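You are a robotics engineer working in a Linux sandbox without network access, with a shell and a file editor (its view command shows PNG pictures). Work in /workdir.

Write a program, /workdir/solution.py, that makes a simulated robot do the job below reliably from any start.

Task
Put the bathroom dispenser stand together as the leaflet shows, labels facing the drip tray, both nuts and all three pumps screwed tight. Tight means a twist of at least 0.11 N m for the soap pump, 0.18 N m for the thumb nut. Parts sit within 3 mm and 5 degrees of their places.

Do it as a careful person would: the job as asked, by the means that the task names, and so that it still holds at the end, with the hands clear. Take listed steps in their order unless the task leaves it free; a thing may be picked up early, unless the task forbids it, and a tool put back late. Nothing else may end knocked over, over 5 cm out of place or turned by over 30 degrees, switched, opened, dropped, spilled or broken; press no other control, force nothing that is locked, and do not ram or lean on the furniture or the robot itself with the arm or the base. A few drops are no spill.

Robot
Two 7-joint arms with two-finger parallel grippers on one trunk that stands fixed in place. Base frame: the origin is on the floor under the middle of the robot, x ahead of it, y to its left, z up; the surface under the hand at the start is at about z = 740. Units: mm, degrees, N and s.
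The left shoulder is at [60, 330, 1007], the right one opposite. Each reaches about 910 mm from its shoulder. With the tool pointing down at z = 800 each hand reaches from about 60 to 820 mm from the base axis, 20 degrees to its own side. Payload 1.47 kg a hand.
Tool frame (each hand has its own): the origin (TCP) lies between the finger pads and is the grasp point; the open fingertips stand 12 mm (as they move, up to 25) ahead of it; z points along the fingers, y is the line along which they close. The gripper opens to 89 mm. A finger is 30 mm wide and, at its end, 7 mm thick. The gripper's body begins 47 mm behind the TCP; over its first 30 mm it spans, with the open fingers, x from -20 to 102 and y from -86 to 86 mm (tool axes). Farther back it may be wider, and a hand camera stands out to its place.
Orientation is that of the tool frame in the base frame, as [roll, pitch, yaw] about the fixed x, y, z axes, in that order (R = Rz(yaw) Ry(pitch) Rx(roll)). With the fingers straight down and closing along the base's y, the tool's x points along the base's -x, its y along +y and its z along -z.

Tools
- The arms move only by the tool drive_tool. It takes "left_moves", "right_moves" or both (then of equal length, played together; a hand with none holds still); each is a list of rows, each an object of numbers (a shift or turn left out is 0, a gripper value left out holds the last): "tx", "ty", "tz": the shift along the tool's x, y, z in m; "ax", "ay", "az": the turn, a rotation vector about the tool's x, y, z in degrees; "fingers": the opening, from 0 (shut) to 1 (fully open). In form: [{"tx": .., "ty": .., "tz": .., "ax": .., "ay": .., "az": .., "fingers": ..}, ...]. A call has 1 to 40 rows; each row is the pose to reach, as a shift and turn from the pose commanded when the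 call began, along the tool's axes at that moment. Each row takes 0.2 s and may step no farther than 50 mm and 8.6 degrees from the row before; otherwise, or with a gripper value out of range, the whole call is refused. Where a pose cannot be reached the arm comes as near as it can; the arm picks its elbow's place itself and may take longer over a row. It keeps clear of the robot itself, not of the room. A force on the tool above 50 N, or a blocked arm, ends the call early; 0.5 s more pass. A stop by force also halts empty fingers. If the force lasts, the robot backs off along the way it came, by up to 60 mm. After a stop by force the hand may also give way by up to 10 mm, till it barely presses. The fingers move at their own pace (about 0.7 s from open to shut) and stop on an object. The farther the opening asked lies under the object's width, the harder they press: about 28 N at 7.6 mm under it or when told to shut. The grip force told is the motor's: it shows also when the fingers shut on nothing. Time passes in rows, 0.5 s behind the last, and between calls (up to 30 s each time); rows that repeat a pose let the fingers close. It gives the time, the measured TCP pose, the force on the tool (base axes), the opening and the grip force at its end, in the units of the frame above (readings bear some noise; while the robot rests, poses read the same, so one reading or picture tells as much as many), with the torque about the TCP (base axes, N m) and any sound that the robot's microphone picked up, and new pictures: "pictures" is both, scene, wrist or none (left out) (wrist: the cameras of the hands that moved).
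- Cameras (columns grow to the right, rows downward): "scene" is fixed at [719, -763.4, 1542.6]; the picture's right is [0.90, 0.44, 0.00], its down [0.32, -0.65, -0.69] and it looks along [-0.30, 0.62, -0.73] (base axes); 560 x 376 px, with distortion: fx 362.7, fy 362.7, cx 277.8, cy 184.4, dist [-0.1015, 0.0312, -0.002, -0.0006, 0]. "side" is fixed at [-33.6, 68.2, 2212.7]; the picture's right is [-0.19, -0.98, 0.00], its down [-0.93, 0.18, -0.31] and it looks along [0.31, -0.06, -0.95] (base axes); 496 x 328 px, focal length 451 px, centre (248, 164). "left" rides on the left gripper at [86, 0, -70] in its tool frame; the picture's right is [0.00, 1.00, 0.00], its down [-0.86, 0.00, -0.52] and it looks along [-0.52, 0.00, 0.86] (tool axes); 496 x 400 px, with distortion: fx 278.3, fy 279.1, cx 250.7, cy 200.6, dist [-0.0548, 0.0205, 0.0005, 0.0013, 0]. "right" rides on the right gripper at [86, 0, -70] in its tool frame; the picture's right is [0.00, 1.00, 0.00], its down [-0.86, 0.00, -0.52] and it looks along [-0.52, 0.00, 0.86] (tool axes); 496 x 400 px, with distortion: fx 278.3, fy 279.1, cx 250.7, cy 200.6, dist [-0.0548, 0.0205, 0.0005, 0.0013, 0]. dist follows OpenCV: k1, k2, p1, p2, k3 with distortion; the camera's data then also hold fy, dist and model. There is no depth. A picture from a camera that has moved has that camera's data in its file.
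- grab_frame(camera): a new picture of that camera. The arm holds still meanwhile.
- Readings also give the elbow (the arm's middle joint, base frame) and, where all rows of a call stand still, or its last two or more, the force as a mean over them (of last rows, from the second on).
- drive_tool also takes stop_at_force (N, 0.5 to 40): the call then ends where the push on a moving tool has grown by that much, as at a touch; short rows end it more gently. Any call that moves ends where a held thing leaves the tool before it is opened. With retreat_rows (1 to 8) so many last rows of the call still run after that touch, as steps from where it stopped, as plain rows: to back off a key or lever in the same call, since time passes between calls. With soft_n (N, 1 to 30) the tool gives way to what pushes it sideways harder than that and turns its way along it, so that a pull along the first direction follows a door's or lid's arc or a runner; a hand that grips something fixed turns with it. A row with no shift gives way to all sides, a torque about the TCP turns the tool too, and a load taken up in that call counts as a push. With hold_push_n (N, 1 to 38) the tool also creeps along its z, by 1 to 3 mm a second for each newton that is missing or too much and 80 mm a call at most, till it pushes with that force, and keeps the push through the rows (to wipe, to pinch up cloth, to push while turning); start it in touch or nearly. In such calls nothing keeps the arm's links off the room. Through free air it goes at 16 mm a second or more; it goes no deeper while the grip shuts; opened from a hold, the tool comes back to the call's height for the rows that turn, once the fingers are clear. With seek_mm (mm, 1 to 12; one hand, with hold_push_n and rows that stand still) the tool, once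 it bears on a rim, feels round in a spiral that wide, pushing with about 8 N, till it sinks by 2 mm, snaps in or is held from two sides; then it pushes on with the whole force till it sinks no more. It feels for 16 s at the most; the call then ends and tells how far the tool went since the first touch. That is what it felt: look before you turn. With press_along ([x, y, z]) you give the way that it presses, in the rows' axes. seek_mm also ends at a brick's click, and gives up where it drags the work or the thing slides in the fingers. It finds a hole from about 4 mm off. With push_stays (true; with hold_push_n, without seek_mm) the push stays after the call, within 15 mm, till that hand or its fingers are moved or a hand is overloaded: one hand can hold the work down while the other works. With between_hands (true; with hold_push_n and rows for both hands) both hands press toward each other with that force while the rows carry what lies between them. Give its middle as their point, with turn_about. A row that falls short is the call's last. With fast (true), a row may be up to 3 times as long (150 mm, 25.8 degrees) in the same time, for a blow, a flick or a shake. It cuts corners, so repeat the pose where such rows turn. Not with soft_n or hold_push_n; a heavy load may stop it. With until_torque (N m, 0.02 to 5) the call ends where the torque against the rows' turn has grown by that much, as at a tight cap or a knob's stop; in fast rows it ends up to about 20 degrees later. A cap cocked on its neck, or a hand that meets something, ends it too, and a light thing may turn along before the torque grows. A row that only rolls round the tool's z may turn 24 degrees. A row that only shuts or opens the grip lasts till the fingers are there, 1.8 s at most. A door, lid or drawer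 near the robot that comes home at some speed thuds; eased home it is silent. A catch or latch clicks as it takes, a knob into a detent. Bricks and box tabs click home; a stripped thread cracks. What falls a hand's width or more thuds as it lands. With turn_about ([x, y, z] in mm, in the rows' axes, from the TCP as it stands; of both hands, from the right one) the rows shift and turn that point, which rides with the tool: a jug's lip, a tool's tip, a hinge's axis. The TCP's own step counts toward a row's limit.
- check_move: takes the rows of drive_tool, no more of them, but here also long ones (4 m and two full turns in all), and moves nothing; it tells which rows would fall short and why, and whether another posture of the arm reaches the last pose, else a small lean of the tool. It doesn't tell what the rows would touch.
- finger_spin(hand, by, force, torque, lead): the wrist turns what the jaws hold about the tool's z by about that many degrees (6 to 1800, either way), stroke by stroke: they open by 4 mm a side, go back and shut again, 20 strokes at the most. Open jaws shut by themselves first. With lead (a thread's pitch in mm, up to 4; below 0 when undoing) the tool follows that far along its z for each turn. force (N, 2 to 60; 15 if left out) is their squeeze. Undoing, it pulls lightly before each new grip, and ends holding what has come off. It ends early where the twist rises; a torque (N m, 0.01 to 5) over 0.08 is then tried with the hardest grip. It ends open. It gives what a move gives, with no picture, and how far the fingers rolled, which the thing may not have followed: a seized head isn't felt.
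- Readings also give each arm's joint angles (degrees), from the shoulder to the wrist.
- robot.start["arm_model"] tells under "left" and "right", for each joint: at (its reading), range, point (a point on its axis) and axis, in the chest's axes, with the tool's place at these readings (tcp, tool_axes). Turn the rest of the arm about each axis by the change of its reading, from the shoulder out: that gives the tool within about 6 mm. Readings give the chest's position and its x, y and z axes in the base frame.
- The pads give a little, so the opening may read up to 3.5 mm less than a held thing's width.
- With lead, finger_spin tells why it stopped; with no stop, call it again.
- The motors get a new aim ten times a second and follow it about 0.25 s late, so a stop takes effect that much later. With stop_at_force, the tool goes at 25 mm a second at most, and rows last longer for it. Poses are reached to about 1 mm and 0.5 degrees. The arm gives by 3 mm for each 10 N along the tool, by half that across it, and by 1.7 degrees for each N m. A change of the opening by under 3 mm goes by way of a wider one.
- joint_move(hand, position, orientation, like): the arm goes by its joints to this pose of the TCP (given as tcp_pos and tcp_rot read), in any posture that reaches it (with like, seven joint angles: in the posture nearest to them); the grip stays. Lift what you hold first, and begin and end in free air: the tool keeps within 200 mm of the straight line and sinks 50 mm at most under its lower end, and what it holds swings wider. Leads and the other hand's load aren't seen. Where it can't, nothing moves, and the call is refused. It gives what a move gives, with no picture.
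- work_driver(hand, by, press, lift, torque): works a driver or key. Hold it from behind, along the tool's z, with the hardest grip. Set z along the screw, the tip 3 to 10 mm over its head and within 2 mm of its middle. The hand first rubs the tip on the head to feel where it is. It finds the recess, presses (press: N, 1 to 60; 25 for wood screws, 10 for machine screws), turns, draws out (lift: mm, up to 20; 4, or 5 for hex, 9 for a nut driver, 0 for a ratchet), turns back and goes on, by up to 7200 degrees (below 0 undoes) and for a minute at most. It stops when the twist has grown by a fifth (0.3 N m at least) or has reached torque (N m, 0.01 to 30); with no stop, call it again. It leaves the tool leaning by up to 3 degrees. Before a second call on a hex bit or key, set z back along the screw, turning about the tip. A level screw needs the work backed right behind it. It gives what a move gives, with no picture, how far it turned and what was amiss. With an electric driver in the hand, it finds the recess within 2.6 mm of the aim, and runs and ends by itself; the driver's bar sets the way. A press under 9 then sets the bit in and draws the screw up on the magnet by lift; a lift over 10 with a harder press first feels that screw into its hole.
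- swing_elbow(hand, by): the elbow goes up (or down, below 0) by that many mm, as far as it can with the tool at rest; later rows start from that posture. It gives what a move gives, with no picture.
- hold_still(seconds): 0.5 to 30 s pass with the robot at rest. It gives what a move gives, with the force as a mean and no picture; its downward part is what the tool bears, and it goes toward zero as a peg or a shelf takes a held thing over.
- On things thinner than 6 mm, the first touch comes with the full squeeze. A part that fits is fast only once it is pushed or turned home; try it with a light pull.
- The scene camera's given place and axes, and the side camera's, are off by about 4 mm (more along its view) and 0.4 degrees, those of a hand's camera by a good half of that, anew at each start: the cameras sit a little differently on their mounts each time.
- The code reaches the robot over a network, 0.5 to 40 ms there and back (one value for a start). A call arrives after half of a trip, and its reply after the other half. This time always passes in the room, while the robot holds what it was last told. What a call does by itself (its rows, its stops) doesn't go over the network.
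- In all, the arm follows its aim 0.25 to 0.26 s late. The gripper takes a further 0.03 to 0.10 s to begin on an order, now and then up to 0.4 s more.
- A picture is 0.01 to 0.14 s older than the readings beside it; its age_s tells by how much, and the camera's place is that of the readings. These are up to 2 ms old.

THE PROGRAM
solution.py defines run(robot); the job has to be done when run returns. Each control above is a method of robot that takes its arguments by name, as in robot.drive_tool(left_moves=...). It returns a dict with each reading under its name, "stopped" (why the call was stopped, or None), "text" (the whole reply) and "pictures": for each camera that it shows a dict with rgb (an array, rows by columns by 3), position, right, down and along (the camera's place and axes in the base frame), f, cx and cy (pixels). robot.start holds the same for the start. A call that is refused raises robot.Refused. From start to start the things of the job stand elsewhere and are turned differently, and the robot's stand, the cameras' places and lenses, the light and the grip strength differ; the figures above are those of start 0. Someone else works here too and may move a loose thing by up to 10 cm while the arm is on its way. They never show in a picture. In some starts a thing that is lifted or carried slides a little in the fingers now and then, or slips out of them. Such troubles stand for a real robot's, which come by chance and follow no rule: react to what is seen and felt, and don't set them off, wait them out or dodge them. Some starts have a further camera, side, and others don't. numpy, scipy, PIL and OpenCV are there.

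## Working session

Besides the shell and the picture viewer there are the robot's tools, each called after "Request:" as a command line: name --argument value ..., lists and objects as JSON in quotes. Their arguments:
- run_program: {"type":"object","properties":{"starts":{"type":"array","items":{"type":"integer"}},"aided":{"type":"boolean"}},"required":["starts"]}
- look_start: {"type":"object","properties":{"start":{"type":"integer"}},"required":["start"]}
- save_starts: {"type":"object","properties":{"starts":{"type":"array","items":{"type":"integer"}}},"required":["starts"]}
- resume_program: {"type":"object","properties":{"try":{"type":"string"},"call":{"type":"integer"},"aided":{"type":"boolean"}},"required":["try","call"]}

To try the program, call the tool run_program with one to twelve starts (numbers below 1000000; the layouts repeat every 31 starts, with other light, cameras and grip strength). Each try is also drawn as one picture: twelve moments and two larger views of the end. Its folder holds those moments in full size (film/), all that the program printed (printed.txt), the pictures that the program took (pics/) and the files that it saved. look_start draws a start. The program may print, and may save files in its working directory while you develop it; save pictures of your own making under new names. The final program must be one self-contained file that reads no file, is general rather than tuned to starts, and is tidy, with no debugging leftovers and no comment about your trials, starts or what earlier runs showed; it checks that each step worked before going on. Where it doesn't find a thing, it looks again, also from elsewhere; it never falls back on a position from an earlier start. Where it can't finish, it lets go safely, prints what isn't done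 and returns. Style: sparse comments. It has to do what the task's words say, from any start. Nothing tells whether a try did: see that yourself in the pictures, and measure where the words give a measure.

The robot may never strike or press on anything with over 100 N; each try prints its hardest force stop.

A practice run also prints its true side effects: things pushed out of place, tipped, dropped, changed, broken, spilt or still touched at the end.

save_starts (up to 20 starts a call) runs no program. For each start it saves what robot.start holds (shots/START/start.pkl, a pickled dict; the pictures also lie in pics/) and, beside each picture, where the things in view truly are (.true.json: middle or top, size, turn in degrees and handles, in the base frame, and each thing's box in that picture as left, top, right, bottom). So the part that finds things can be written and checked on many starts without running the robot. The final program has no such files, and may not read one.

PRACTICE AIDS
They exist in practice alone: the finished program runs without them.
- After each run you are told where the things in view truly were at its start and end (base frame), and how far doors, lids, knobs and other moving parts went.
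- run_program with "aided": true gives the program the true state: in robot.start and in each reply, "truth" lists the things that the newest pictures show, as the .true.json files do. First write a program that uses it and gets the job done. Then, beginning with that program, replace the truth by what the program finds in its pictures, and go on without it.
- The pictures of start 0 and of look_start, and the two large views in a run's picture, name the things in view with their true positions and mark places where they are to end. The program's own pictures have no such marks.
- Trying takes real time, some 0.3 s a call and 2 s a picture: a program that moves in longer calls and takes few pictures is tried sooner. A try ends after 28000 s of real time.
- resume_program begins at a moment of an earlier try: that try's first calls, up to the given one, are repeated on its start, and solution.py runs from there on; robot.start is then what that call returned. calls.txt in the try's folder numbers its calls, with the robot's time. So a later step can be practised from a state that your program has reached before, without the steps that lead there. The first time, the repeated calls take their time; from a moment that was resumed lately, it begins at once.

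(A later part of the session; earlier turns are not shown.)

```bash
cd /workdir; cat src/p1_geometry.py src/p2_parts.py
```

```text
"""Assembles the bathroom dispenser stand. Units: mm, degrees, N; poses are 4 x 4 matrices."""
import collections
import contextlib
import copy
import functools
import itertools

import cv2
import numpy as np
from scipy import ndimage
from scipy.spatial.transform import Rotation

TABLE = 740.0
OPEN = 89.0
UP = np.array([0.0, 0.0, 1.0])


class Trouble(Exception):
    """A step did not work."""


# ---------------------------------------------------------------- poses

def norm(v):
    v = np.asarray(v)
    return np.sqrt(np.einsum("...i,...i", v, v))


def unit(v):
    v = np.asarray(v, float)
    return v / np.maximum(norm(v), 1e-9)[..., None]


def frame(axes=np.eye(3), origin=(0, 0, 0)):
    pose = np.eye(4)
    pose[:3, :3], pose[:3, 3] = axes, origin
    return pose


def shift(x=0, y=0, z=0):
    return frame(origin=(x, y, z))


def turn(x=0, y=0, z=0):
    return frame(Rotation.from_rotvec([x, y, z], degrees=True).as_matrix())


def upright(x, y, yaw=0, z=TABLE):
    return shift(x, y, z) @ turn(z=yaw)


def inverse(pose):
    return frame(pose[:3, :3].T, -pose[:3, :3].T @ pose[:3, 3])


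def apply(pose, points):
    return np.asarray(points, float) @ pose[:3, :3].T + pose[:3, 3]


def rotation_between(a, b):
    return Rotation.from_matrix(b[:3, :3] @ a[:3, :3].T).as_rotvec(degrees=True)


def yaw_of(pose):
    return np.degrees(np.arctan2(pose[1, 0], pose[0, 0]))


def angle_between(a, b):
    return np.degrees(np.arccos(np.clip(unit(a) @ unit(b), -1, 1)))


def nudged(pose, twist):
    """The pose shifted, and turned about its own origin, in base axes."""
    return frame(turn(*twist[3:])[:3, :3] @ pose[:3, :3], pose[:3, 3] + twist[:3])


def turn_about(point, **angles):
    return shift(*point) @ turn(**angles) @ shift(*-np.array(point))


def ramp(values, low, high):
    return np.clip((values - low) / (high - low), 0, 1)


def blend(a, b, part):
    return nudged(a, part * np.r_[b[:3, 3] - a[:3, 3], rotation_between(a, b)])


def aimed(z, x):
    """Axes with this z, and with x as near to the given one as can be."""
    z = unit(z)
    y = unit(np.cross(z, x))
    return np.c_[np.cross(y, z), y, z]


def lattice(*axes):
    return np.array(list(itertools.product(*axes)), float)


# ---------------------------------------------------------------- solids
# An outline is a set of rows: point, normal of the plane through eye and edge, tone.
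# The tone is -1 where the inside is darker than the outside, 1 where lighter, else 0.

NO_EDGES = np.zeros((0, 7))


def edge_rows(points, tangents, outward, eye, tone):
    normals = unit(np.cross(points - eye, tangents))
    normals *= np.where(np.sum(normals * outward, -1) < 0, -1, 1)[:, None]
    return np.c_[points, normals, np.full(len(points), tone)]


def line_rows(a, b, outward, eye, tone, gap):
    count = max(1, int(norm(b - a) / gap))
    parts = (np.arange(count)[:, None] + 0.5) / count
    return edge_rows(a + parts * (b - a), b - a, outward, eye, tone)


def circle(count):
    angles = np.arange(count) * 2 * np.pi / count
    return np.c_[np.cos(angles), np.sin(angles), np.zeros(count)]


class Box:
    def __init__(self, x, y, z, tone=0, fillet=0, edges=True):
        spans = np.array([s if np.ndim(s) else (-s, s) for s in (x, y, z)], float)
        self.mid, self.half = spans.mean(1), np.ptp(spans, axis=1) / 2
        self.tone, self.fillet, self.edges = tone, fillet, edges
        self.corners = self.mid + self.half * lattice(*[(-1, 1)] * 3)

    def distance(self, points):
        d = np.abs(points - self.mid) - self.half
        return norm(np.maximum(d, 0)) + np.minimum(d.max(-1), 0)

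    def entry(self, eye, rays):
        """The multiple of each ray at which it enters; infinite where it misses."""
        half = self.half - min(0.4 + 0.6 * self.fillet, 0.8 * self.half.min())
        a, b = (self.mid - half - eye) / rays, (self.mid + half - eye) / rays
        enter = np.maximum(np.minimum(a, b).max(1), 0)
        return np.where(enter < np.maximum(a, b).min(1), enter, np.inf)

    def outline(self, eye, gap):
        rows, core, axes = [NO_EDGES], self.half - self.fillet, np.eye(3)
        for k, si, sj in itertools.product(range(3 * self.edges), (-1, 1), (-1, 1)):
            ni, nj = si * axes[k - 1], sj * axes[k - 2]
            mid, along = self.mid + (ni + nj) * core, axes[k] * core
            facing = sum(n @ (eye - mid) > 0 for n in (ni, nj))
            if facing == 1 or facing == 2 and not self.fillet:
                new = line_rows(mid - along, mid + along, ni + nj, eye, self.tone * (facing == 1), gap)
                new[:, :3] += self.fillet * new[:, 3:6]
                rows.append(new)
        return np.vstack(rows)

    def skin(self, gap):
        points = lattice(*[np.linspace(-h, h, int(2 * h / gap) + 2) for h in self.half])
        return self.mid + points[np.isclose(np.abs(points), self.half).any(1)]


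class Socket(Box):
    """A box that is open from top to bottom."""

    def distance(self, points):
        to_wall = np.min(self.half[:2] - 3 - np.abs(points - self.mid)[..., :2], -1)
        return np.maximum(super().distance(points), to_wall)


class Cylinder:
    def __init__(self, radius, z, x=0, y=0, tone=0, edges=True):
        self.radius, self.mid, self.half = radius, np.array([x, y, np.mean(z)]), np.ptp(z) / 2
        self.tone, self.edges = tone, edges
        self.corners = np.vstack([self.mid + radius * circle(16) + s * self.half * UP for s in (-1, 1)])

    def distance(self, points):
        p = points - self.mid
        r, z = norm(p[..., :2]) - self.radius, np.abs(p[..., 2]) - self.half
        return np.hypot(np.maximum(r, 0), np.maximum(z, 0)) + np.minimum(np.maximum(r, z), 0)

    def entry(self, eye, rays):
        o = eye - self.mid
        a, b = np.sum(rays[:, :2] ** 2, 1), rays[:, :2] @ o[:2]
        root = np.sqrt(np.maximum(b * b - a * (o[:2] @ o[:2] - (self.radius - 0.4) ** 2), 0))
        caps = (np.array([[-1], [1]]) * (self.half - 0.4) - o[2]) / rays[:, 2]
        enter = np.maximum(np.maximum((-b - root) / a, caps.min(0)), 0)
        return np.where(enter < np.minimum((-b + root) / a, caps.max(0)), enter, np.inf)

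    def outline(self, eye, gap):
        rows, o = [NO_EDGES], eye - self.mid
        if not self.edges:
            return NO_EDGES
        ring = circle(max(10, int(6.3 * self.radius / gap)))
        for s in (-1, 1):
            points = self.mid + self.radius * ring + s * self.half * UP
            side, cap = ring @ o > self.radius, s * o[2] > self.half
            new = edge_rows(points, np.cross(UP, ring), ring + s * UP, eye, self.tone)
            rows.append(new[(side != cap) | (cap and not self.tone)])
            if norm(o[:2]) > self.radius:
                a = np.arctan2(o[1], o[0]) + s * np.arccos(self.radius / norm(o[:2]))
                out = np.array([np.cos(a), np.sin(a), 0])
                mid = self.mid + self.radius * out
                rows.append(line_rows(mid - self.half * UP, mid + self.half * UP, out, eye, self.tone, gap))
        return np.vstack(rows)

    def skin(self, gap):
        ring = circle(max(4, int(6.3 * self.radius / gap) + 1)) * self.radius
        levels = np.linspace(-self.half, self.half, int(2 * self.half / gap) + 2)
        return np.vstack([self.mid + ring + z * UP for z in levels])


class Ring:
    """A round edge on a face that looks up."""

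    def __init__(self, radius, z, x=0, y=0, tone=0):
        self.radius, self.mid, self.tone = radius, np.array([x, y, z]), tone

    def outline(self, eye, gap):
        if eye[2] < self.mid[2]:
            return NO_EDGES
        ring = circle(max(10, int(6.3 * self.radius / gap)))
        return edge_rows(self.mid + self.radius * ring, np.cross(UP, ring), ring, eye, self.tone)


class Patch:
    """A rectangular edge on a face; it shows from the side that u x v points to."""

    def __init__(self, mid, u, v, tone=0):
        self.mid, self.u, self.v = (np.array(a, float) for a in (mid, u, v))
        self.tone = tone

    def outline(self, eye, gap):
        if unit(np.cross(self.u, self.v)) @ unit(eye - self.mid) < 0.2:
            return NO_EDGES
        sides = [(s * a, b) for a, b in ((self.u, self.v), (self.v, self.u)) for s in (-1, 1)]
        return np.vstack([line_rows(self.mid + a - b, self.mid + a + b, a, eye, self.tone, gap) for a, b in sides])


class Line:
    def __init__(self, a, b, outward, tone=0):
        self.a, self.b, self.outward = (np.array(v, float) for v in (a, b, outward))
        self.tone = tone

    def outline(self, eye, gap):
        return line_rows(self.a, self.b, self.outward, eye, self.tone, gap)


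class Thing:
    """Solids give its bulk, marks its further edges, rests the ways in which it can lie on a table.

    Probes are pairs of a shade and the points that show it; holds are where fingers can take it.
    Fallen on other things, it may lie at one of its pitches, and rolled in one of its ways.
    It moves along with its base, which is a hand or the stand; the stand's riders add to its outline.
    """
    name, colour, solids, marks, probes, holds = "", None, [], [], [], []
    rests, set_downs, mistaken_for, period, loose, sure = [np.eye(4)], [np.eye(4)], [], 180, True, 0.3
    pitches, rolled, highest, spine, yaw_step = (), [], 0, None, 5

    def __init__(self, pose=None):
        self.base, self.local, self.riders, self.views, self.lost_at, self.screwed = None, pose, [], [], None, 0
        corners = np.vstack([s.corners for s in self.solids])
        self.bounds = Box(*np.c_[corners.min(0), corners.max(0)])
        self.spine = self.bounds.corners if self.spine is None else self.spine

    @property
    def pose(self):
        if self.base is None:
            return self.local
        return None if self.base.pose is None else self.base.pose @ self.local

    @pose.setter
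    def pose(self, pose):
        self.local = pose if self.base is None else inverse(self.base.pose) @ pose

    def attach(self, base):
        pose, self.base = self.pose, base
        self.pose = pose

    @property
    def fitted(self):
        return isinstance(self.base, Thing)

    @property
    def flat(self):
        """Whether it stands the right way up, on the table or on its rest."""
        return any(np.allclose(self.pose[2], (*UP, TABLE + rest[2, 3]), 0, 1e-4) for rest in self.rests)

    def tumbles(self, highest):
        """Ways in which it may lie, up to this far above the table."""
        for pitch in self.pitches:
            tilted = turn(y=pitch) @ shift(*-self.bounds.mid)
            lowest = apply(tilted, self.skin(10))[:, 2].min()
            yield from (shift(z=height - lowest) @ tilted for height in range(0, highest + 1, 6))

    def lose(self, where=None):
        self.lost_at = self.middle if where is None else where
        self.pose, self.views = None, []

    @property
    def middle(self):
        return apply(self.pose, self.bounds.mid)

    @property
    def corners(self):
        return apply(self.pose, np.vstack([s.corners for s in self.solids]))

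    def distance(self, points, within=np.inf):
        local = apply(inverse(self.pose), points)
        d = self.bounds.distance(local)
        near = d < within
        if near.any():
            d[near] = np.min([s.distance(local[near]) for s in self.solids], 0)
        return d

    def entry(self, eye, rays):
        eye, rays = apply(inverse(self.pose), eye), rays @ self.pose[:3, :3] + 1e-9
        enter = self.bounds.entry(eye, rays)
        met = np.isfinite(enter)
        if met.any():
            enter[met] = np.min([s.entry(eye, rays[met]) for s in self.solids], 0)
        return enter

    def hides(self, eye, points):
        return self.entry(eye, points - eye) < 1

    def outline(self, eye, gap):
        pose = self.pose
        rows = np.vstack([part.outline(apply(inverse(pose), eye), gap) for part in self.solids + self.marks])
        rows = np.c_[apply(pose, rows[:, :3]), rows[:, 3:6] @ pose[:3, :3].T, rows[:, 6]]
        return np.vstack([rows] + [rider.outline(eye, gap) for rider in self.riders])

    @classmethod
    @functools.cache
    def skin(cls, gap):
        return np.vstack([s.skin(gap) for s in cls.solids])


# ---------------------------------------------------------------- the things
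# Each stands on its own z = 0. On the stand, x runs from the first bottle to the last
# and -y points to the tray. A bottle's label and a pump's spout also look along -y.
# A hold is: a point between the pads, the way they close, the width, how far past it the tips may go, and a cost.

PLATE, ROW, TRAY_ROW, POST_TOP, STUD_TOP, BOTTLE_TOP, BAR_TOP = 12.0, 22.0, -31.0, 108.0, 126.0, 117.0, 6.0
SOCKETS, POSTS = (-70.0, 0.0, 70.0), (-126.0, 126.0)


class Stand(Thing):
    name, colour, period, mistaken_for, loose = "stand", "steel", 360, [turn(z=180)], False
    solids = ([Box(142, 55, (0, PLATE), fillet=4.5), Socket(95, (TRAY_ROW - 21, TRAY_ROW + 21), (PLATE, 15), edges=False)]
              + [Socket((x - 26.5, x + 26.5), (ROW - 26.5, ROW + 26.5), (PLATE, 33), edges=False) for x in SOCKETS]
              + [Cylinder(6.9, (PLATE, POST_TOP), x, ROW) for x in POSTS]
              + [Cylinder(3.1, (POST_TOP, STUD_TOP), x, ROW) for x in POSTS])
    marks = ([Patch((0, TRAY_ROW, 14), (93.2, 0, 0), (0, 19.4, 0))]
             + [Patch((x, ROW, 33.2), (24.7, 0, 0), (0, 24.7, 0)) for x in SOCKETS])
    probes = [("steel", lattice((-95, -45, -25, 25, 45, 95), (5, 22, 39), (30,))),
              ("steel", lattice(SOCKETS, (ROW - 25, ROW + 25), (30,))),
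              ("steel", np.r_[lattice((-120, -60, 0, 60, 120), (-53,), (10,)), lattice((-141, 141), (-30, 30), (10,))]),
              ("plain", np.r_[lattice((-120, 120), (-25,), (10,)), lattice((-155, 155), (-30,), (0,)),
                              lattice((-100, -30, 30, 100), (-70, 72), (0,))])]


class Bottle(Thing):
    period, mistaken_for, rests = 90, [turn(z=30), turn(z=-30)], [np.eye(4), shift(0, 50, 21.6) @ turn(x=90)]
    solids = [Box(21.6, 21.6, (0, 94.7), fillet=3), Cylinder(10.7, (94.7, BOTTLE_TOP))]
    marks = [Ring(7.6, BOTTLE_TOP, tone=-1)]
    pitches, highest, yaw_step = range(0, 121, 12), 42, 15
    rolled = [turn_about((0, 0, 51), y=flip) @ turn(z=roll) for flip in (0, 180) for roll in (0, 30, -30)][1:]
    holds = [((0, 0, z), way, 43.5, (14, 6), cost) for z, cost in ((76, 0), (55, 1)) for way in np.eye(3)[:2]]

    def __init__(self, name="bottle", colour="cream", pose=None):
        super().__init__(pose)
        self.name, self.colour, self.label_found = name, colour, False
        self.probes = [(colour, 16 * circle(8) + 90 * UP), (colour, np.r_[14 * circle(4) + 12 * UP, 14 * circle(4) + 50 * UP])]
        if colour == "cream":
            self.probes += [("white", 15 * circle(8) + 92 * UP), ("not cream", 42 * circle(8) + 92 * UP)]


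class Bar(Thing):
    name, colour, rests = "lock bar", "brass", [shift(z=14), np.eye(4)]
    solids = [Box(140, 19, (0, BAR_TOP), fillet=0.1)]
    marks = [Ring(12.2, BAR_TOP, x) for x in SOCKETS] + [Ring(4.3, BAR_TOP, x) for x in POSTS]
    probes = [("brass", lattice((-135, -105, -35, 35, 105, 135), (-14, 14), (5,))),
              ("plain", lattice((-152, 152), (-12, 12), (0,)))]
    mistaken_for, pitches, highest = [shift(x) for x in (-12, 12)], range(0, 33, 4), 132
    rolled = mistaken_for + [turn_about((0, 0, 3), x=roll) for roll in (-45, -20, 20, 45, 90)]
    holds = [((x, 0, 3), (0, 1, 0), 38, (4, 2), abs(x) / 30) for x in (0, -35, 35)]


class Tray(Thing):
    name, colour = "drip tray", "dark"
    solids = [Box(90, 17, (0, 16), tone=-1, fillet=5)]
    marks = [Patch((0, 0, 16), (88, 0, 0), (0, 14.5, 0), -1)]
    probes = [("dark", lattice(np.linspace(-84, 84, 8), (-12, 12), (10,)))]
    mistaken_for, pitches, highest = [shift(x) for x in (-20, -10, 10, 20)], range(0, 43, 6), 84
    rolled = mistaken_for[1:3] + [turn_about((0, 0, 8), x=roll) for roll in (-50, -25, 25, 50, 90)]
    holds = [((x, 0, 13), (0, 1, 0), 34, (5, 3), abs(x) / 40) for x in (0, -25, 25, -50, 50)]


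class Nut(Thing):
    name, colour, period, sure, yaw_step = "thumb nut", "dark", 1, 0.45, 30
    solids = [Cylinder(13, (3.7, 17.4)), Cylinder(7, (0, 3.7), edges=False)]
    probes = [("dark", 9 * circle(8) + 15 * UP), ("light", 22 * circle(8) + 10 * UP)]
    holds = [((0, 0, 10.5), way, 26.3, (6, 3, -1), 0) for way in circle(24)[:12]]
    pitches, highest, rolled, spine = (0, 30, 60, 90), 132, [turn_about((0, 0, 10.5), x=180)], np.outer((0, 17), UP)

    @property
    def set_downs(self):
        """Upside down, it is righted by way of its side."""
        return [shift(z=13) @ turn(x=90)] if self.pose[2, 2] < -0.6 else self.rests


class Pump(Thing):
    name, colour, period, sure = "soap pump", "dark", 360, 0.4
    rests = ([shift(z=z) @ turn(x=tilt) @ shift(z=-70) for z, tilt in ((15.5, 102), (16, 90), (18, 76), (28, 102))]
             + [turn(x=15), shift(z=100) @ turn(x=180)])
    solids = [Cylinder(15.7, (62.2, 78), tone=-1), Cylinder(11.4, (87, 100.2), tone=-1),
              Cylinder(4, (78, 87), edges=False), Cylinder(2.2, (0.6, 62.2), tone=1),
              Box(3.1, (-34, -9), (93.2, 99.4), tone=-1, fillet=2.9)]
    probes = [("dark", np.r_[11 * circle(4) + 70 * UP, 6 * circle(4) + 93 * UP]),
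              ("tube", lattice((0,), (0,), (6, 14, 22, 30, 38, 46)))]
    set_downs = [rests[0] @ turn(z=78), rests[0] @ turn(z=-78)]
    pitches, highest, spine, yaw_step = range(0, 181, 12), 132, np.outer((62, 100), UP), 7.5
    holds = [((0, 0, z), way, *more) for way in circle(24)[:12] for z, *more in (
        (70, 31.6, (8, 4, 1), 0), (75, 31.6, (8, 4), 0.5), (93.5, 22.8, (5, 1), 3), (45, 4.4, (6,), 5), (15, 4.4, (6,), 6))]


class Holder(Thing):
    name, colour, loose = "pump holder", "wood", False
    solids = [Box(115, 35, (0, 12)), Box(115, 22, (62, 78)), Box((-115, -103), 22, (12, 62)), Box((103, 115), 22, (12, 62))]
    marks = [Ring(3, 78, x, tone=-1) for x in (-75, 0, 75)]
    probes = [("wood", lattice(np.linspace(-110, 110, 5), (-17, 17), (75,))),
              ("wood", lattice((-105, 0, 105), (-28, 28), (10,)))]


class Rest(Thing):
    name, colour, loose = "bar rest", "wood", False
    solids = [Box(84, 8, (0, 6), edges=False)] + [Box((x - 6, x + 6), 30, (0, 14), edges=False) for x in (-90, 90)]


class Leaflet(Thing):
    name, colour, loose, period = "leaflet", "white", False, 360
    rests = [shift(z=5) @ turn(x=60)]
    solids = [Box(210, (-4, 297), (-150, 0), edges=False)]
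    marks = [Patch((0, 148.5, 0), (210, 0, 0), (0, 148.5, 0), 1)]
    probes = [("white", lattice(np.linspace(-195, 195, 8), (12, 35), (0,))),
              ("white", lattice((-200, 200), (80, 140, 200, 280), (0,))),
              ("steel", lattice((-150, -50, 50, 150), (50, 65, 165, 180), (0,))),
              ("plain", lattice(np.linspace(-195, 195, 8), (-14,), (12,)))]


def finger_reach(opening):
    """How far the fingertips stand ahead of the TCP."""
    return np.sqrt(55 ** 2 - (opening / 2 - 9) ** 2) - 30


def finger_hulls(opening):
    tip, y = finger_reach(opening), opening / 2
    hulls = [lattice((-16, 15), (y - 0.5, y + 6.5), (tip - 45, tip - 0.5)),
             lattice((-9, 9), (y, y + 13), (tip - 45, tip - 12)),
             np.vstack([lattice((-17, 17), (y, y + 19), (tip - 38, tip - 52)),
                        lattice((-17, 17), (8, 54 + 0.38 * opening), (-45,))])]
    return [hull * [1, side, 1] for hull in hulls for side in (-1, 1)]


class ShutFingers(Thing):
    solids = [Box(1, 1, 1, edges=False)]
    marks = [line for s in (-1, 1) for line in (
        Line((15, 2 * s, 22.8), (15, 5.4 * s, 22.8), UP, -1), Line((15, 6.1 * s, 22), (15, 6.1 * s, 12), (0, s, 0), -1),
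        Line((8.6, 8 * s, 11.8), (8.6, 12 * s, 11.8), UP, -1),
        Line((8.6, 12.8 * s, 11), (8.6, 12.8 * s, -3), (0, s, 0), -1))]
```

```bash
cd /workdir; cat src/p3_fit.py
```

```text
# ---------------------------------------------------------------- pictures

CAMERA = frame(aimed((-0.517, 0, 0.856), (0, 1, 0)), (85.6, 0, -70.4))


class View:
    """A picture without distortion. Its camera's mount error is shared, and is refined in place."""

    def __init__(self, picture, mount, tool=None, opening=0, table_from=440):
        self.focal = np.array([picture["f"], picture.get("fy", picture["f"])])
        self.centre = np.array([picture["cx"], picture["cy"]])
        rgb = np.asarray(picture["rgb"])
        self.size = np.array(rgb.shape[1::-1])
        matrix = np.vstack([np.c_[np.diag(self.focal), self.centre], UP])
        maps = cv2.initUndistortRectifyMap(matrix, np.array(picture.get("dist", np.zeros(5)), float), None,
                                           matrix, tuple(self.size), cv2.CV_32FC1)
        straight = cv2.remap(rgb.astype(np.float32), *maps, cv2.INTER_CUBIC, borderMode=cv2.BORDER_REPLICATE)
        self.smooth = cv2.GaussianBlur(np.maximum(straight, 0), (0, 0), 0.6)
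        place = picture["position"] if tool is None else apply(tool, CAMERA[:3, 3])
        self.given = frame(aimed(picture["along"], picture["right"]), place)
        self.mount, self.tool, self.table_from = mount, tool, table_from
        self.free = np.zeros(rgb.shape[:2], np.float32)
        self.free[3:-3, 3:-3] = 1
        if tool is not None:
            for hull in finger_hulls(opening):
                self.paint(self.free, apply(tool, hull), 0, grow=3)

    @property
    def pose(self):
        return self.given @ shift(*self.mount[:3]) @ turn(*self.mount[3:])

    @property
    def eye(self):
        return self.pose[:3, 3]

    def project(self, points):
        local = apply(inverse(self.pose), points)
        return local[..., :2] / np.maximum(local[..., 2:], 5) * self.focal + self.centre

    def rays(self, pixels):
        flat = (np.asarray(pixels, float) - self.centre) / self.focal
        return unit(np.concatenate([flat, np.ones_like(flat[..., :1])], -1)) @ self.pose[:3, :3].T

    def paint(self, image, corners, value, grow=0):
        hull = cv2.convexHull(np.round(self.project(corners) * 8).astype(np.int32))
        cv2.fillConvexPoly(image, hull, value, shift=3)
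        if grow:
            cv2.polylines(image, [hull], True, value, 2 * grow, shift=3)

    def tones(self):
        """Logarithms of the colours, with the table's as zero."""
        def terms(pixels):
            u, v = np.moveaxis(pixels / self.size * 2 - 1, -1, 0)
            return np.stack([1 + 0 * u, u, v, u * u, u * v, v * v], -1)

        logs = np.log(self.smooth + 2)
        pixels = self.project(lattice(np.arange(self.table_from, 1000, 6), np.arange(-550, 550, 6), (TABLE,)))
        pixels = pixels[sample(self.free, pixels) > 0.5]
        if len(pixels) < 300:
            return logs - np.median(logs, (0, 1))
        values, basis = sample(logs, pixels), terms(pixels)
        light = np.vstack([np.median(values, 0), np.zeros((5, 3))])
        for width in (0.2, 0.12, 0.08):
            miss = values - basis @ light
            weighted = basis.T * np.exp(-(miss.mean(1) / width) ** 2 - (np.ptp(miss, axis=1) / 0.05) ** 2)
            stiff = np.diag([1e-6] + [0.004 * len(pixels)] * 5)
            light = np.linalg.solve(weighted @ basis + stiff, weighted @ values)
        return logs - terms(np.dstack(np.meshgrid(*map(np.arange, self.size)))) @ light

    def shades(self):
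        red, green, blue = np.moveaxis(self.tones().astype(np.float32), -1, 0)
        light, chroma = (red + green + blue) / 3, np.hypot(red - green, green - blue)
        hue, vivid = np.degrees(np.arctan2(green - blue, red - green)), ramp(chroma, 0.12, 0.22)
        dark = ramp(light, -0.35, -0.65) * ramp(chroma, 0.35, 0.22)
        sharp = cv2.GaussianBlur(np.abs(light - cv2.GaussianBlur(light, (0, 0), 2)), (0, 0), 1.5)
        ridge = light - cv2.morphologyEx(light, cv2.MORPH_OPEN, cv2.getStructuringElement(cv2.MORPH_ELLIPSE, (11, 11)))
        grey = 1 - cv2.dilate(np.maximum(vivid, cv2.blur(ramp(light, -0.8, -1.1), (5, 5))), np.ones((5, 5)))
        shades = {name: vivid * ramp(np.abs(hue - middle), width + 5, width - 3) for name, middle, width in
                  (("green", 140, 30), ("brown", 30, 19), ("wood", 53, 10), ("brass", 76, 13))}
        shades.update(dark=dark, light=1 - dark, white=ramp(light, 0.05, 0.25) * (1 - vivid),
                      cream=ramp(cv2.blur(red - blue, (3, 3)), 0.01, 0.05) * (1 - vivid),
                      steel=ramp(sharp, 0.015, 0.06) * grey,
                      plain=ramp(sharp, 0.05, 0.015) * (1 - vivid) * ramp(np.abs(light), 0.6, 0.25),
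                      tube=cv2.dilate(ramp(ridge, 0.06, 0.22) * ramp(light, -0.7, -0.1), np.ones((2, 2))))
        shades["not cream"] = 1 - shades["cream"] * shades["white"]
        return shades

    def depths(self, things):
        """How far from the eye the nearest of these things is, at each pixel."""
        pixels = np.dstack(np.meshgrid(*(np.arange(1, size, 3) for size in self.size)))
        rays = self.rays(pixels).reshape(-1, 3)
        depths = np.min([np.full(len(rays), 9999)] + [thing.entry(self.eye, rays) for thing in things], 0)
        return cv2.resize(depths.reshape(pixels.shape[:2]).astype(np.float32), tuple(self.size),
                          interpolation=cv2.INTER_NEAREST)

    def sees(self, points, blockers):
        seen = sample(self.free, self.project(points)) > 0.9
        for thing in blockers:
            if seen.any():
                seen[seen] = ~thing.hides(self.eye, points[seen])
        return seen


def sample(image, pixels):
    shape = pixels.shape[:-1]
    flat = pixels.reshape(-1, 2).astype(np.float32)
    padded = np.pad(flat, ((0, 256 - len(flat) % 256), (0, 0))).reshape(-1, 256, 2)
    values = cv2.remap(image, padded, None, cv2.INTER_LINEAR).reshape(-1, *image.shape[2:])
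    return values[:len(flat)].reshape(shape + image.shape[2:])


class EdgeMatch:
    """The steps in brightness or colour that lie across a thing's visible edges in one view."""

    def __init__(self, thing, view, blockers, reach, own=False):
        pose = view.pose
        eye = pose[:3, 3]
        rows = thing.outline(eye, max(1.5, 4 * norm(thing.middle - eye) / view.focal[0]))
        if own:
            rows = rows[~thing.hides(eye, rows[:, :3])]
        else:
            rows = rows[view.sees(rows[:, :3], [thing] + [b for b in blockers if b is not thing])]
        self.points, normals, tones = rows[:, :3], rows[:, 3:6], rows[:, 6:]
        local, local_normals = apply(inverse(pose), self.points), normals @ pose[:3, :3]
        across = unit(local_normals[:, :2])
        scale = (view.focal[0] / local[:, 2] / norm(local_normals[:, :2]))[:, None]
        lever = np.radians(np.cross(self.points - thing.pose[:3, 3], normals))
        self.by_pose = scale * np.c_[normals, lever]
        self.by_mount = -scale * np.c_[local_normals, np.radians(np.cross(local, local_normals))]

        pitch = 0.7
        steps = np.arange(-reach - 2, reach + 2.01, pitch)
        pixels = view.project(self.points)[:, None] + steps[:, None] * across[:, None]
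        along = across[:, None, ::-1] * [1, -1]
        profile = np.mean([sample(view.smooth, pixels + k * along) for k in (-1.2, 0, 1.2)], 0)
        slope = (profile[:, 2:] - profile[:, :-2]) / (2 * pitch) / (profile.mean(1, keepdims=True) + 30)
        size = norm(slope) / np.sqrt(3) * (tones * slope.sum(-1) <= 0)
        before, at, after = size[:, :-2], size[:, 1:-1], size[:, 2:]
        peak = (at > before) & (at >= after)
        if not own:
            peak &= sample(view.free, pixels[:, 2:-2]) > 0.5
        self.offsets = steps[2:-2] + pitch * 0.5 * (before - after) / np.minimum(before - 2 * at + after, -1e-9) * peak
        self.strength = peak * at ** 2 / (at ** 2 + 0.04 ** 2)

    def support(self, width=1.0):
        return np.max(self.strength * np.exp(-0.5 * (self.offsets / width) ** 2), 1, initial=0)

    def pull(self, moved, width):
        misses = self.offsets - moved[:, None]
        weights = self.strength * np.exp(-0.5 * (misses / width) ** 2)
        total = weights.sum(1)
        return (weights * self.offsets).sum(1) / (total + 1e-9), total / (total + 0.15)


def freedom(shifts, turns, axes=np.eye(3)):
    """How far a pose may be off along and about these axes, as a basis of twists."""
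    return np.kron(np.eye(2), axes) * np.r_[shifts, turns]


FLAT = freedom((20, 20, 0), (0, 0, 15))
TUMBLED = freedom((10, 10, 6), (10, 10, 10))
MOUNT_SPREAD = np.array([2.0, 2.0, 2.0, 0.2, 0.2, 0.2])


def fit(thing, views, blockers, basis=FLAT, widths=(4, 2, 1)):
    """Moves the thing till its edges meet those in the views; gives the part of them that is borne out."""
    total = np.zeros(basis.shape[1])
    for width in widths:
        matches = [EdgeMatch(thing, view, blockers, 2.5 * width) for view in views]
        step = np.zeros_like(total)
        for _ in range(8):
            normal, right = np.eye(len(step)), -total
            for match in matches:
                jacobian = match.by_pose @ basis
                target, weight = match.pull(jacobian @ step, width)
                weighted = jacobian.T * weight / (1 + width) ** 2
                normal, right = normal + weighted @ jacobian, right + weighted @ target
            step = np.linalg.solve(normal, right)
        thing.pose, total = nudged(thing.pose, basis @ step), total + step
    return edge_support(thing, views, blockers)


def best_fit(thing, variants, *fitting):
    results = []
    for variant in variants:
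        thing.pose = variant
        results.append((fit(thing, *fitting), thing.pose))
    support, thing.pose = max(results, key=lambda result: result[0])
    return support


def edge_support(thing, views, blockers):
    support = np.concatenate([EdgeMatch(thing, view, blockers, 2).support() for view in views])
    return support.sum() / (len(support) + 5)


def calibrate(things, views, blockers, fingers=(), widths=(2, 1.2, 0.8, 0.8)):
    """Refines the cameras' mounts together with the poses of things that stand on the table."""
    mounts = list({id(view.mount): view.mount for view in views}.values())
    count = 6 * (len(things) + len(mounts))
    slot = {id(item): slice(6 * i, 6 * i + 6) for i, item in enumerate(list(things) + mounts)}
    for width in widths:
        pairs = [(t, v, EdgeMatch(t, v, blockers, 2.5 * width)) for t in things for v in views]
        pairs += [(None, v, EdgeMatch(ShutFingers(v.tool), v, (), 4 * width, own=True)) for v in fingers]
        step = np.zeros(count)
        for _ in range(8):
            normal, right = np.eye(count), np.zeros(count)
            for mount in mounts:
                right[slot[id(mount)]] = -mount / MOUNT_SPREAD
            for thing, view, match in pairs:
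                jacobian = np.zeros((len(match.points), count))
                jacobian[:, slot[id(view.mount)]] = match.by_mount * MOUNT_SPREAD
                if thing:
                    jacobian[:, slot[id(thing)]] = match.by_pose @ FLAT
                target, weight = match.pull(jacobian @ step, width if thing else 1.5 * width)
                weighted = jacobian.T * weight / (1 + width) ** 2
                normal, right = normal + weighted @ jacobian, right + weighted @ target
            step = np.linalg.solve(normal, right)
        for thing in things:
            thing.pose = nudged(thing.pose, FLAT @ step[slot[id(thing)]])
        for mount in mounts:
            mount += MOUNT_SPREAD * step[slot[id(mount)]]


def shade_support(thing, views, blockers):
    """How well the views show the thing's shades where it is thought to be."""
    others, result = [b for b in blockers if b is not thing], 1.0
    for shade, points in thing.probes:
        points = apply(thing.pose, points)
        values = np.concatenate([sample(v.shades[shade], v.project(points))[v.sees(points, others)] for v in views])
        result *= (values.sum() + 0.3) / (len(values) + 1)
    return result ** (1 / len(thing.probes))


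def likely_poses(thing, rests, views, known, region, count):
    """Where in the region, in which of these rests and how turned the thing best meets its probes."""
    step = 3 if thing.bounds.half.max() < 60 else 5
    margin = int(norm(thing.bounds.half) / step) * 2 + 12
    xs, ys = (np.arange(low - margin * step, high + margin * step, step) for low, high in region)
    grid = np.stack(np.meshgrid(xs, ys, 0, indexing="ij"), -1)[:, :, 0]
    usable = [view.free.copy() for view in views]
    for view, mask in zip(views, usable):
        for other in known:
            if other.colour in (thing.colour, "white") or (other.colour, thing.colour) == ("wood", "brown"):
                for solid in other.solids:
                    view.paint(mask, apply(other.pose, solid.corners), 0, grow=1)

    depths = [view.depths(known) for view in views]

    @functools.cache
    def layer(shade, level):
        total, weight, points = 0.1, 0.3, grid + (TABLE + 5 * level) * UP
        for view, mask, depth in zip(views, usable, depths):
            pixels = view.project(points).astype(np.float32)
            seen = cv2.remap(mask if shade == thing.colour else view.free, pixels, None, cv2.INTER_NEAREST)
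            seen *= cv2.remap(depth, pixels, None, cv2.INTER_NEAREST) > norm(points - view.eye) - 10
            total = total + seen * cv2.remap(view.shades[shade], pixels, None, cv2.INTER_LINEAR)
            weight = weight + seen
        return total / weight

    def strip(image, i, j):
        return image[margin + i:len(xs) - margin + i, margin + j:len(ys) - margin + j]

    poses, best = [], np.zeros_like(strip(grid, 0, 0)[..., 0], np.float32)
    which = np.zeros(best.shape, int)
    for rest in rests:
        period = thing.period if rest[2, 2] > 0.999 else 360
        for yaw in np.arange(0, period, thing.yaw_step):
            poses.append(turn(z=yaw) @ rest)
            score = 1
            for shade, points in thing.probes:
                cells = np.round(apply(poses[-1], points) / [step, step, 5]).astype(int).tolist()
                score = score * sum(strip(layer(shade, k), i, j) for i, j, k in cells) / len(cells)
            which[score > best], best = len(poses) - 1, np.maximum(best, score)
    peaks = np.argwhere((best == ndimage.maximum_filter(best, 7)) & (best > 0.25 ** len(thing.probes)))
    peaks = sorted(map(tuple, peaks), key=lambda cell: -best[cell])[:count]
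    return [shift(*(strip(grid, 0, 0)[cell] + TABLE * UP)) @ poses[which[cell]] for cell in peaks]


def spout_turns(pump, views, blockers):
    """The two turns of a pump about its axis that put the spout on something dark."""
    poses = [pump.pose @ turn(z=roll) for roll in range(0, 360, 15)]
    tips = np.array([apply(pose, lattice((0,), (-22, -28, -32), (95,))) for pose in poses])
    dark = sum(sample(view.shades["dark"] * view.free, view.project(tips)).sum(1) for view in views)
    room = [tips[..., 2] - TABLE] + [other.distance(tips) for other in blockers if other is not pump]
    dark = (dark + 0.1) * (np.min(room, (0, 2)) > -3)
    dark = dark * (dark >= ndimage.maximum_filter1d(dark, 5, mode="wrap"))
    return [poses[i] for i in np.argsort(-dark)[:2]]


def settle(thing, views, blockers):
    """Fits the thing from where it roughly is; gives how well edges and shades bear the result out."""
    if isinstance(thing, Pump):
        variants, basis = spout_turns(thing, views, blockers), TUMBLED
    else:
        moves, basis = (thing.mistaken_for, FLAT) if thing.flat else (thing.rolled, TUMBLED)
        variants = [thing.pose] + [thing.pose @ move for move in moves]
    support = best_fit(thing, variants, views, blockers, basis, (6, 3, 1.5, 1))
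    return support * np.sqrt(shade_support(thing, views, blockers))


def unsteadiness(thing, known):
    """From 0 to 1, as the thing would float, or be sunk in the table or in another thing."""
    skin = apply(thing.pose, thing.skin(6))
    solid = [other for other in known if not (isinstance(other, Bottle) and isinstance(thing, (Bar, Pump)))]
    return ramp(max(gaps(skin, 0, known).min(), -gaps(skin, 0, solid).min()), 1.5, 6)


def search(thing, views, known, region, count=5, highest=None):
    """Puts the thing where the views show it best, if need be fallen on others up to a height; gives how sure that is."""
    results, poses = [(0, None)], likely_poses(thing, thing.rests, views, known, region, count)
    if highest is not None and thing.pitches:
        poses += likely_poses(thing, thing.tumbles(highest), views, known, region, count)
    for pose in poses:
        thing.pose = pose
        showing = [view for view in views if view.sees(thing.corners, ()).any()]
        if showing:
            score = settle(thing, showing, known + thing.riders)
            core = apply(thing.pose, [solid.mid for solid in thing.solids[:2]])
            if highest:
                results.append((score * (1 - 0.4 * unsteadiness(thing, known)) + 0.03 * thing.flat, thing.pose))
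            elif all(other.distance(core).min() > -1 for other in known):
                results.append((score, thing.pose))
    score, thing.pose = max(results, key=lambda result: result[0])
    return score


def find_label(bottle, blockers):
    """Turns the bottle's frame so that -y is the labelled face; else gives the faces that are still in doubt."""
    others, contrasts = [b for b in blockers if b is not bottle], np.full(4, np.nan)
    faces = np.array([bottle.pose @ turn(z=90 * side) for side in range(4)])
    blank_heights = (10, 16, 22) if bottle.flat else (85, 87, 89)
    for side, face in enumerate(faces):
        label, blank = (apply(face, lattice((-8, 0, 8), (-21.8,), z)) for z in ((40, 48, 62, 70), blank_heights))
        best = 0.22
        for view in bottle.views:
            facing = unit(label.mean(0) - view.eye) @ face[:3, 1]
            seen = [points[view.sees(points, others)] for points in (label, blank)]
            if facing > best and min(map(len, seen)) > 3:
                inner, outer = (np.median(np.log(sample(view.smooth, view.project(p)) + 2).mean(1)) for p in seen)
                contrasts[side], best = (outer - inner) * (1 if bottle.colour == "cream" else -1), facing
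    likely = contrasts > 0.6 if np.any(contrasts > 0.6) else ~(contrasts < 0.4)
    if likely.sum() == 1:
        bottle.pose, bottle.label_found = faces[likely][0], True
    return -faces[likely if likely.any() else ~likely, :3, 1]
```

```bash
cd /workdir; cat src/p4_arm.py
```

```text
# ---------------------------------------------------------------- arms

FELL_SHORT = "the hand fell short"


def about(axis, point, angles):
    """Poses that turn about a line, one for each angle."""
    poses = np.tile(np.eye(4), (len(angles), 1, 1))
    poses[:, :3, :3] = Rotation.from_rotvec(np.outer(angles, axis), degrees=True).as_matrix()
    poses[:, :3, 3] = point - poses[:, :3, :3] @ point
    return poses


def signed_angle(a, b, axis):
    return np.degrees(np.arctan2(np.sum(np.cross(a, b) * axis, -1), np.sum(a * b, -1)))


class Chain:
    """An arm's kinematics. Its postures keep the elbow up, in the plane of shoulder and wrist."""

    def __init__(self, model, chest):
        self.limits = np.array(model["range"], float)
        self.axes, self.points = unit(model["axis"]) @ chest[:3, :3].T, apply(chest, model["point"])
        self.tool = chest @ frame(aimed(model["tool_axes"][2], model["tool_axes"][0]), model["tcp"])
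        links = self.links(-np.array([model["at"]]))[0]
        self.axes = np.einsum("kij,kj->ki", links[:, :3, :3], self.axes)
        self.points = np.einsum("kij,kj->ki", links[:, :3, :3], self.points) + links[:, :3, 3]
        self.tool, self.shoulder = links[6] @ self.tool, self.points[1]

    def links(self, joints):
        steps = [about(*joint) for joint in zip(self.axes, self.points, np.transpose(joints))]
        return np.stack(list(itertools.accumulate(steps, np.matmul)), 1)

    def forward(self, joints):
        return self.links(joints)[:, 6] @ self.tool

    def reaching(self, wrist):
        """Azimuth, upper arm's rise and forearm's rise that bring the wrist here, and the reach left over."""
        upper, fore = (d[0] + 1j * d[2] for d in (self.points[3] - self.shoulder, self.points[5] - self.points[3]))
        d = wrist - self.shoulder
        span = norm(d[..., :2]) + 1j * d[..., 2]
        cosine = (abs(upper) ** 2 + abs(span) ** 2 - abs(fore) ** 2) / (2 * abs(upper) * abs(span))
        elbow = abs(upper) * np.exp(1j * (np.angle(span) + np.arccos(np.clip(cosine, -1, 1))))
        spare = abs(upper) + abs(fore) - abs(span)
        return np.arctan2(d[..., 1], d[..., 0]), np.angle(elbow / upper), np.angle((span - elbow) / fore), spare

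    def solve(self, poses, near=None, spare=6):
        """Joint angles for each pose; NaN where it is out of reach."""
        def wrist(moves):
            point = moves[..., :3, :3] @ self.points[5] + moves[..., :3, 3]
            azimuth, upper, fore, left = self.reaching(point)
            rise = fore + np.arctan2(self.axes[4, 2], self.axes[4, 0])
            forearm = np.stack([np.cos(rise) * np.cos(azimuth), np.cos(rise) * np.sin(azimuth), np.sin(rise)], -1)
            return azimuth, upper, fore, left, forearm, moves[..., :3, :3] @ self.axes[5]

        moves = np.reshape(poses, (-1, 4, 4)) @ inverse(self.tool)
        rolls = np.linspace(*self.limits[6] + [4, -4], 58)
        *_, forearm, hinge = wrist(moves[:, None] @ about(self.axes[6], self.points[6], -rolls))
        skew = np.sum(forearm * hinge, -1)
        rows, cols = np.nonzero(skew[:, :-1] * skew[:, 1:] < 0)
        result = np.full((len(moves), 7), np.nan)
        if not len(rows):
            return result
        roll = rolls[cols] + (rolls[1] - rolls[0]) * skew[rows, cols] / (skew[rows, cols] - skew[rows, cols + 1])
        azimuth, upper, fore, left, forearm, hinge = wrist(moves[rows] @ about(self.axes[6], self.points[6], -roll))
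        level = np.c_[-np.sin(azimuth), np.cos(azimuth), 0 * azimuth] * self.axes[5, 1]
        ahead = moves[rows, :3, :3] @ self.axes[6]
        joints = np.c_[np.degrees(azimuth) * self.axes[0, 2], -np.degrees(upper) * self.axes[1, 1], 0 * roll,
                       np.degrees(upper - fore) * self.axes[3, 1], signed_angle(level, hinge, forearm),
                       signed_angle(forearm * (self.axes[4] @ self.axes[6]), ahead, hinge), roll]
        joints[:, 3] = (joints[:, 3] + 90) % 360 - 90
        good = (left > spare) & np.all((joints > self.limits[:, 0] + 4) & (joints < self.limits[:, 1] - 4), 1)
        if near is None:
            cost = np.abs(joints[:, 4])
        else:
            cost = np.abs(joints - np.broadcast_to(near, result.shape)[rows]).max(1)
        order = np.argsort(-cost[good])
        result[rows[good][order]] = joints[good][order]
        return result


class Arm:
    """One arm's readings and moves. Its aim is the pose last commanded."""

    def __init__(self, robot, state, side):
        self.robot, self.state, self.side = robot, state, side
        self.outward = 1 if side == "left" else -1
        chest = frame(np.transpose(state["chest axes"]), state["chest position"])
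        self.chain = Chain(state["arm_model"][side], chest)
        self.mount, self.aim, self.asked, self.held = np.zeros(6), self.pose, self.opening, None

    def reading(self, name):
        return np.array(self.state[f"{self.side}_{name}"], float)

    @property
    def pose(self):
        return frame(Rotation.from_euler("xyz", self.reading("tcp_rot"), degrees=True).as_matrix(),
                     self.reading("tcp_pos"))

    @property
    def joints(self):
        return self.reading("joint angles")

    @property
    def posture(self):
        """The joint angles that the chain gives for the aim."""
        joints = self.chain.solve(self.aim, self.joints, spare=0)[0]
        return joints if np.abs(joints - self.joints).max() < 90 else self.joints

    @property
    def opening(self):
        return float(self.reading("grip_width"))

    @property
    def empty(self):
        return self.opening < 2

    @property
    def wound(self):
        """The last joint's angle, counted clockwise as seen from behind the hand."""
        return self.joints[6] * np.sign(self.chain.axes[6] @ self.chain.tool[:3, 2])

    def call(self, name, **arguments):
        try:
            reply = getattr(self.robot, name)(**arguments)
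        except self.robot.Refused as refusal:
            raise Trouble(f"the {self.side} arm refused {name}: {refusal}") from refusal
        self.state.update(reply)
        return reply

    def look(self, table_from):
        picture = self.call("grab_frame", camera=self.side)["pictures"][self.side]
        return View(picture, self.mount, self.pose, self.opening, table_from)

    def send(self, twists, **options):
        rows = [dict(zip(("tx", "ty", "tz", "ax", "ay", "az"), (twist / np.repeat([1000, 1], 3)).tolist()),
                     fingers=float(np.clip(self.asked / OPEN, 0, 1))) for twist in np.array(twists, float)]
        return self.call("drive_tool", **{f"{self.side}_moves": rows}, **options)["stopped"]

    @property
    def lag(self):
        """How far the hand is from its aim, beyond what the force on it explains."""
        return norm((self.aim - self.pose)[:3, 3]) - 0.3 * norm(self.reading("ft_force"))

    def drive(self, twists, **options):
        """Sends rows of shift and turn from the aim; gives the reason if it was stopped."""
        stopped = self.send(twists, **options)
        self.aim = self.aim @ shift(*twists[-1][:3]) @ turn(*twists[-1][3:])
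        if not stopped and "hold_push_n" not in options and self.lag > 4:
            stopped = self.send([np.zeros(6)])
        if not stopped and "hold_push_n" not in options:
            stopped = FELL_SHORT if self.lag > 15 or norm(rotation_between(self.aim, self.pose)) > 8 else None
        if stopped or "hold_push_n" in options or self.lag > 4:
            self.aim = self.pose
        if self.held and self.empty:
            raise Trouble(f"the {self.held.name} slipped out")
        return stopped

    def follow(self, poses, **options):
        for first in range(0, len(poses), 40):
            steps = [inverse(self.aim) @ pose for pose in poses[first:first + 40]]
            stopped = self.drive([np.r_[step[:3, 3], rotation_between(np.eye(4), step)] for step in steps], **options)
            if stopped:
                return stopped
        return None

    def line(self, goal, step=25, **options):
        far, angle = norm(goal[:3, 3] - self.aim[:3, 3]), norm(rotation_between(self.aim, goal))
        count = int(max(far / step, angle / min(8, step))) + 1
        return self.follow([blend(self.aim, goal, (i + 1) / count) for i in range(count)], **options)

    def slide(self, way, **options):
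        return self.line(shift(*way) @ self.aim, **options)

    def line_up(self, goal, within=0.6, angle=0.4, **options):
        """Corrects what the readings show to be left of the way to the goal. Small moves overshoot."""
        for attempt in range(5):
            offset, askew = (goal - self.pose)[:3, 3], rotation_between(self.pose, goal)
            askew *= norm(askew) > angle and attempt < 2
            if norm(offset * [1, 1, 0.3]) < within and not askew.any():
                break
            offset *= np.interp(norm(offset), (1.5, 3), (0.7, 1))
            stopped = self.line(nudged(self.aim, np.r_[offset, askew]), **options)
            if stopped or norm(self.reading("ft_force")[:2]) > 4:
                return stopped
        return None

    def raise_elbow(self):
        if abs(self.joints[2]) > 35:
            self.call("swing_elbow", hand=self.side, by=300)

    def travel(self, path, room):
        """Drives the tool along the poses that these postures give, slowly where there is little room."""
        poses = self.chain.forward(path)
        turns = Rotation.from_matrix(poses[1:, :3, :3] @ np.swapaxes(poses[:-1, :3, :3], 1, 2)).magnitude()
        rows = np.max([norm(np.diff(poses[:, :3, 3], axis=0)) / 47, np.degrees(turns) / 8.1,
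                       np.abs(np.diff(path, axis=0)).max(1) / 11], 0)
        room = ndimage.minimum_filter1d(np.r_[10, room[1:-1], 10], 7)
        done = np.r_[0, np.cumsum(rows * np.interp(room[1:], (8, 30), (2.2, 1)) + 1e-6)]
        marks = np.linspace(0, done[-1], int(done[-1]) + 2)[1:]
        return self.follow(self.chain.forward(np.transpose([np.interp(marks, done, angles) for angles in path.T])))

    def roll(self, angle, step=23.5, **options):
        count = int(abs(angle) / step) + 1
        return self.drive([(0, 0, 0, 0, 0, angle * (i + 1) / count) for i in range(count)], **options)

    def grip(self, opening):
        self.asked = opening
        self.drive([np.zeros(6)])
        return self.opening

    def jump(self, joints):
        goal = self.chain.forward(joints[None])[0]
        angles = Rotation.from_matrix(goal[:3, :3]).as_euler("xyz", degrees=True)
        stopped = self.call("joint_move", hand=self.side, position=goal[:3, 3].tolist(),
                            orientation=angles.tolist(), like=joints.tolist())["stopped"]
        self.aim = self.pose if stopped else goal
        return stopped
```

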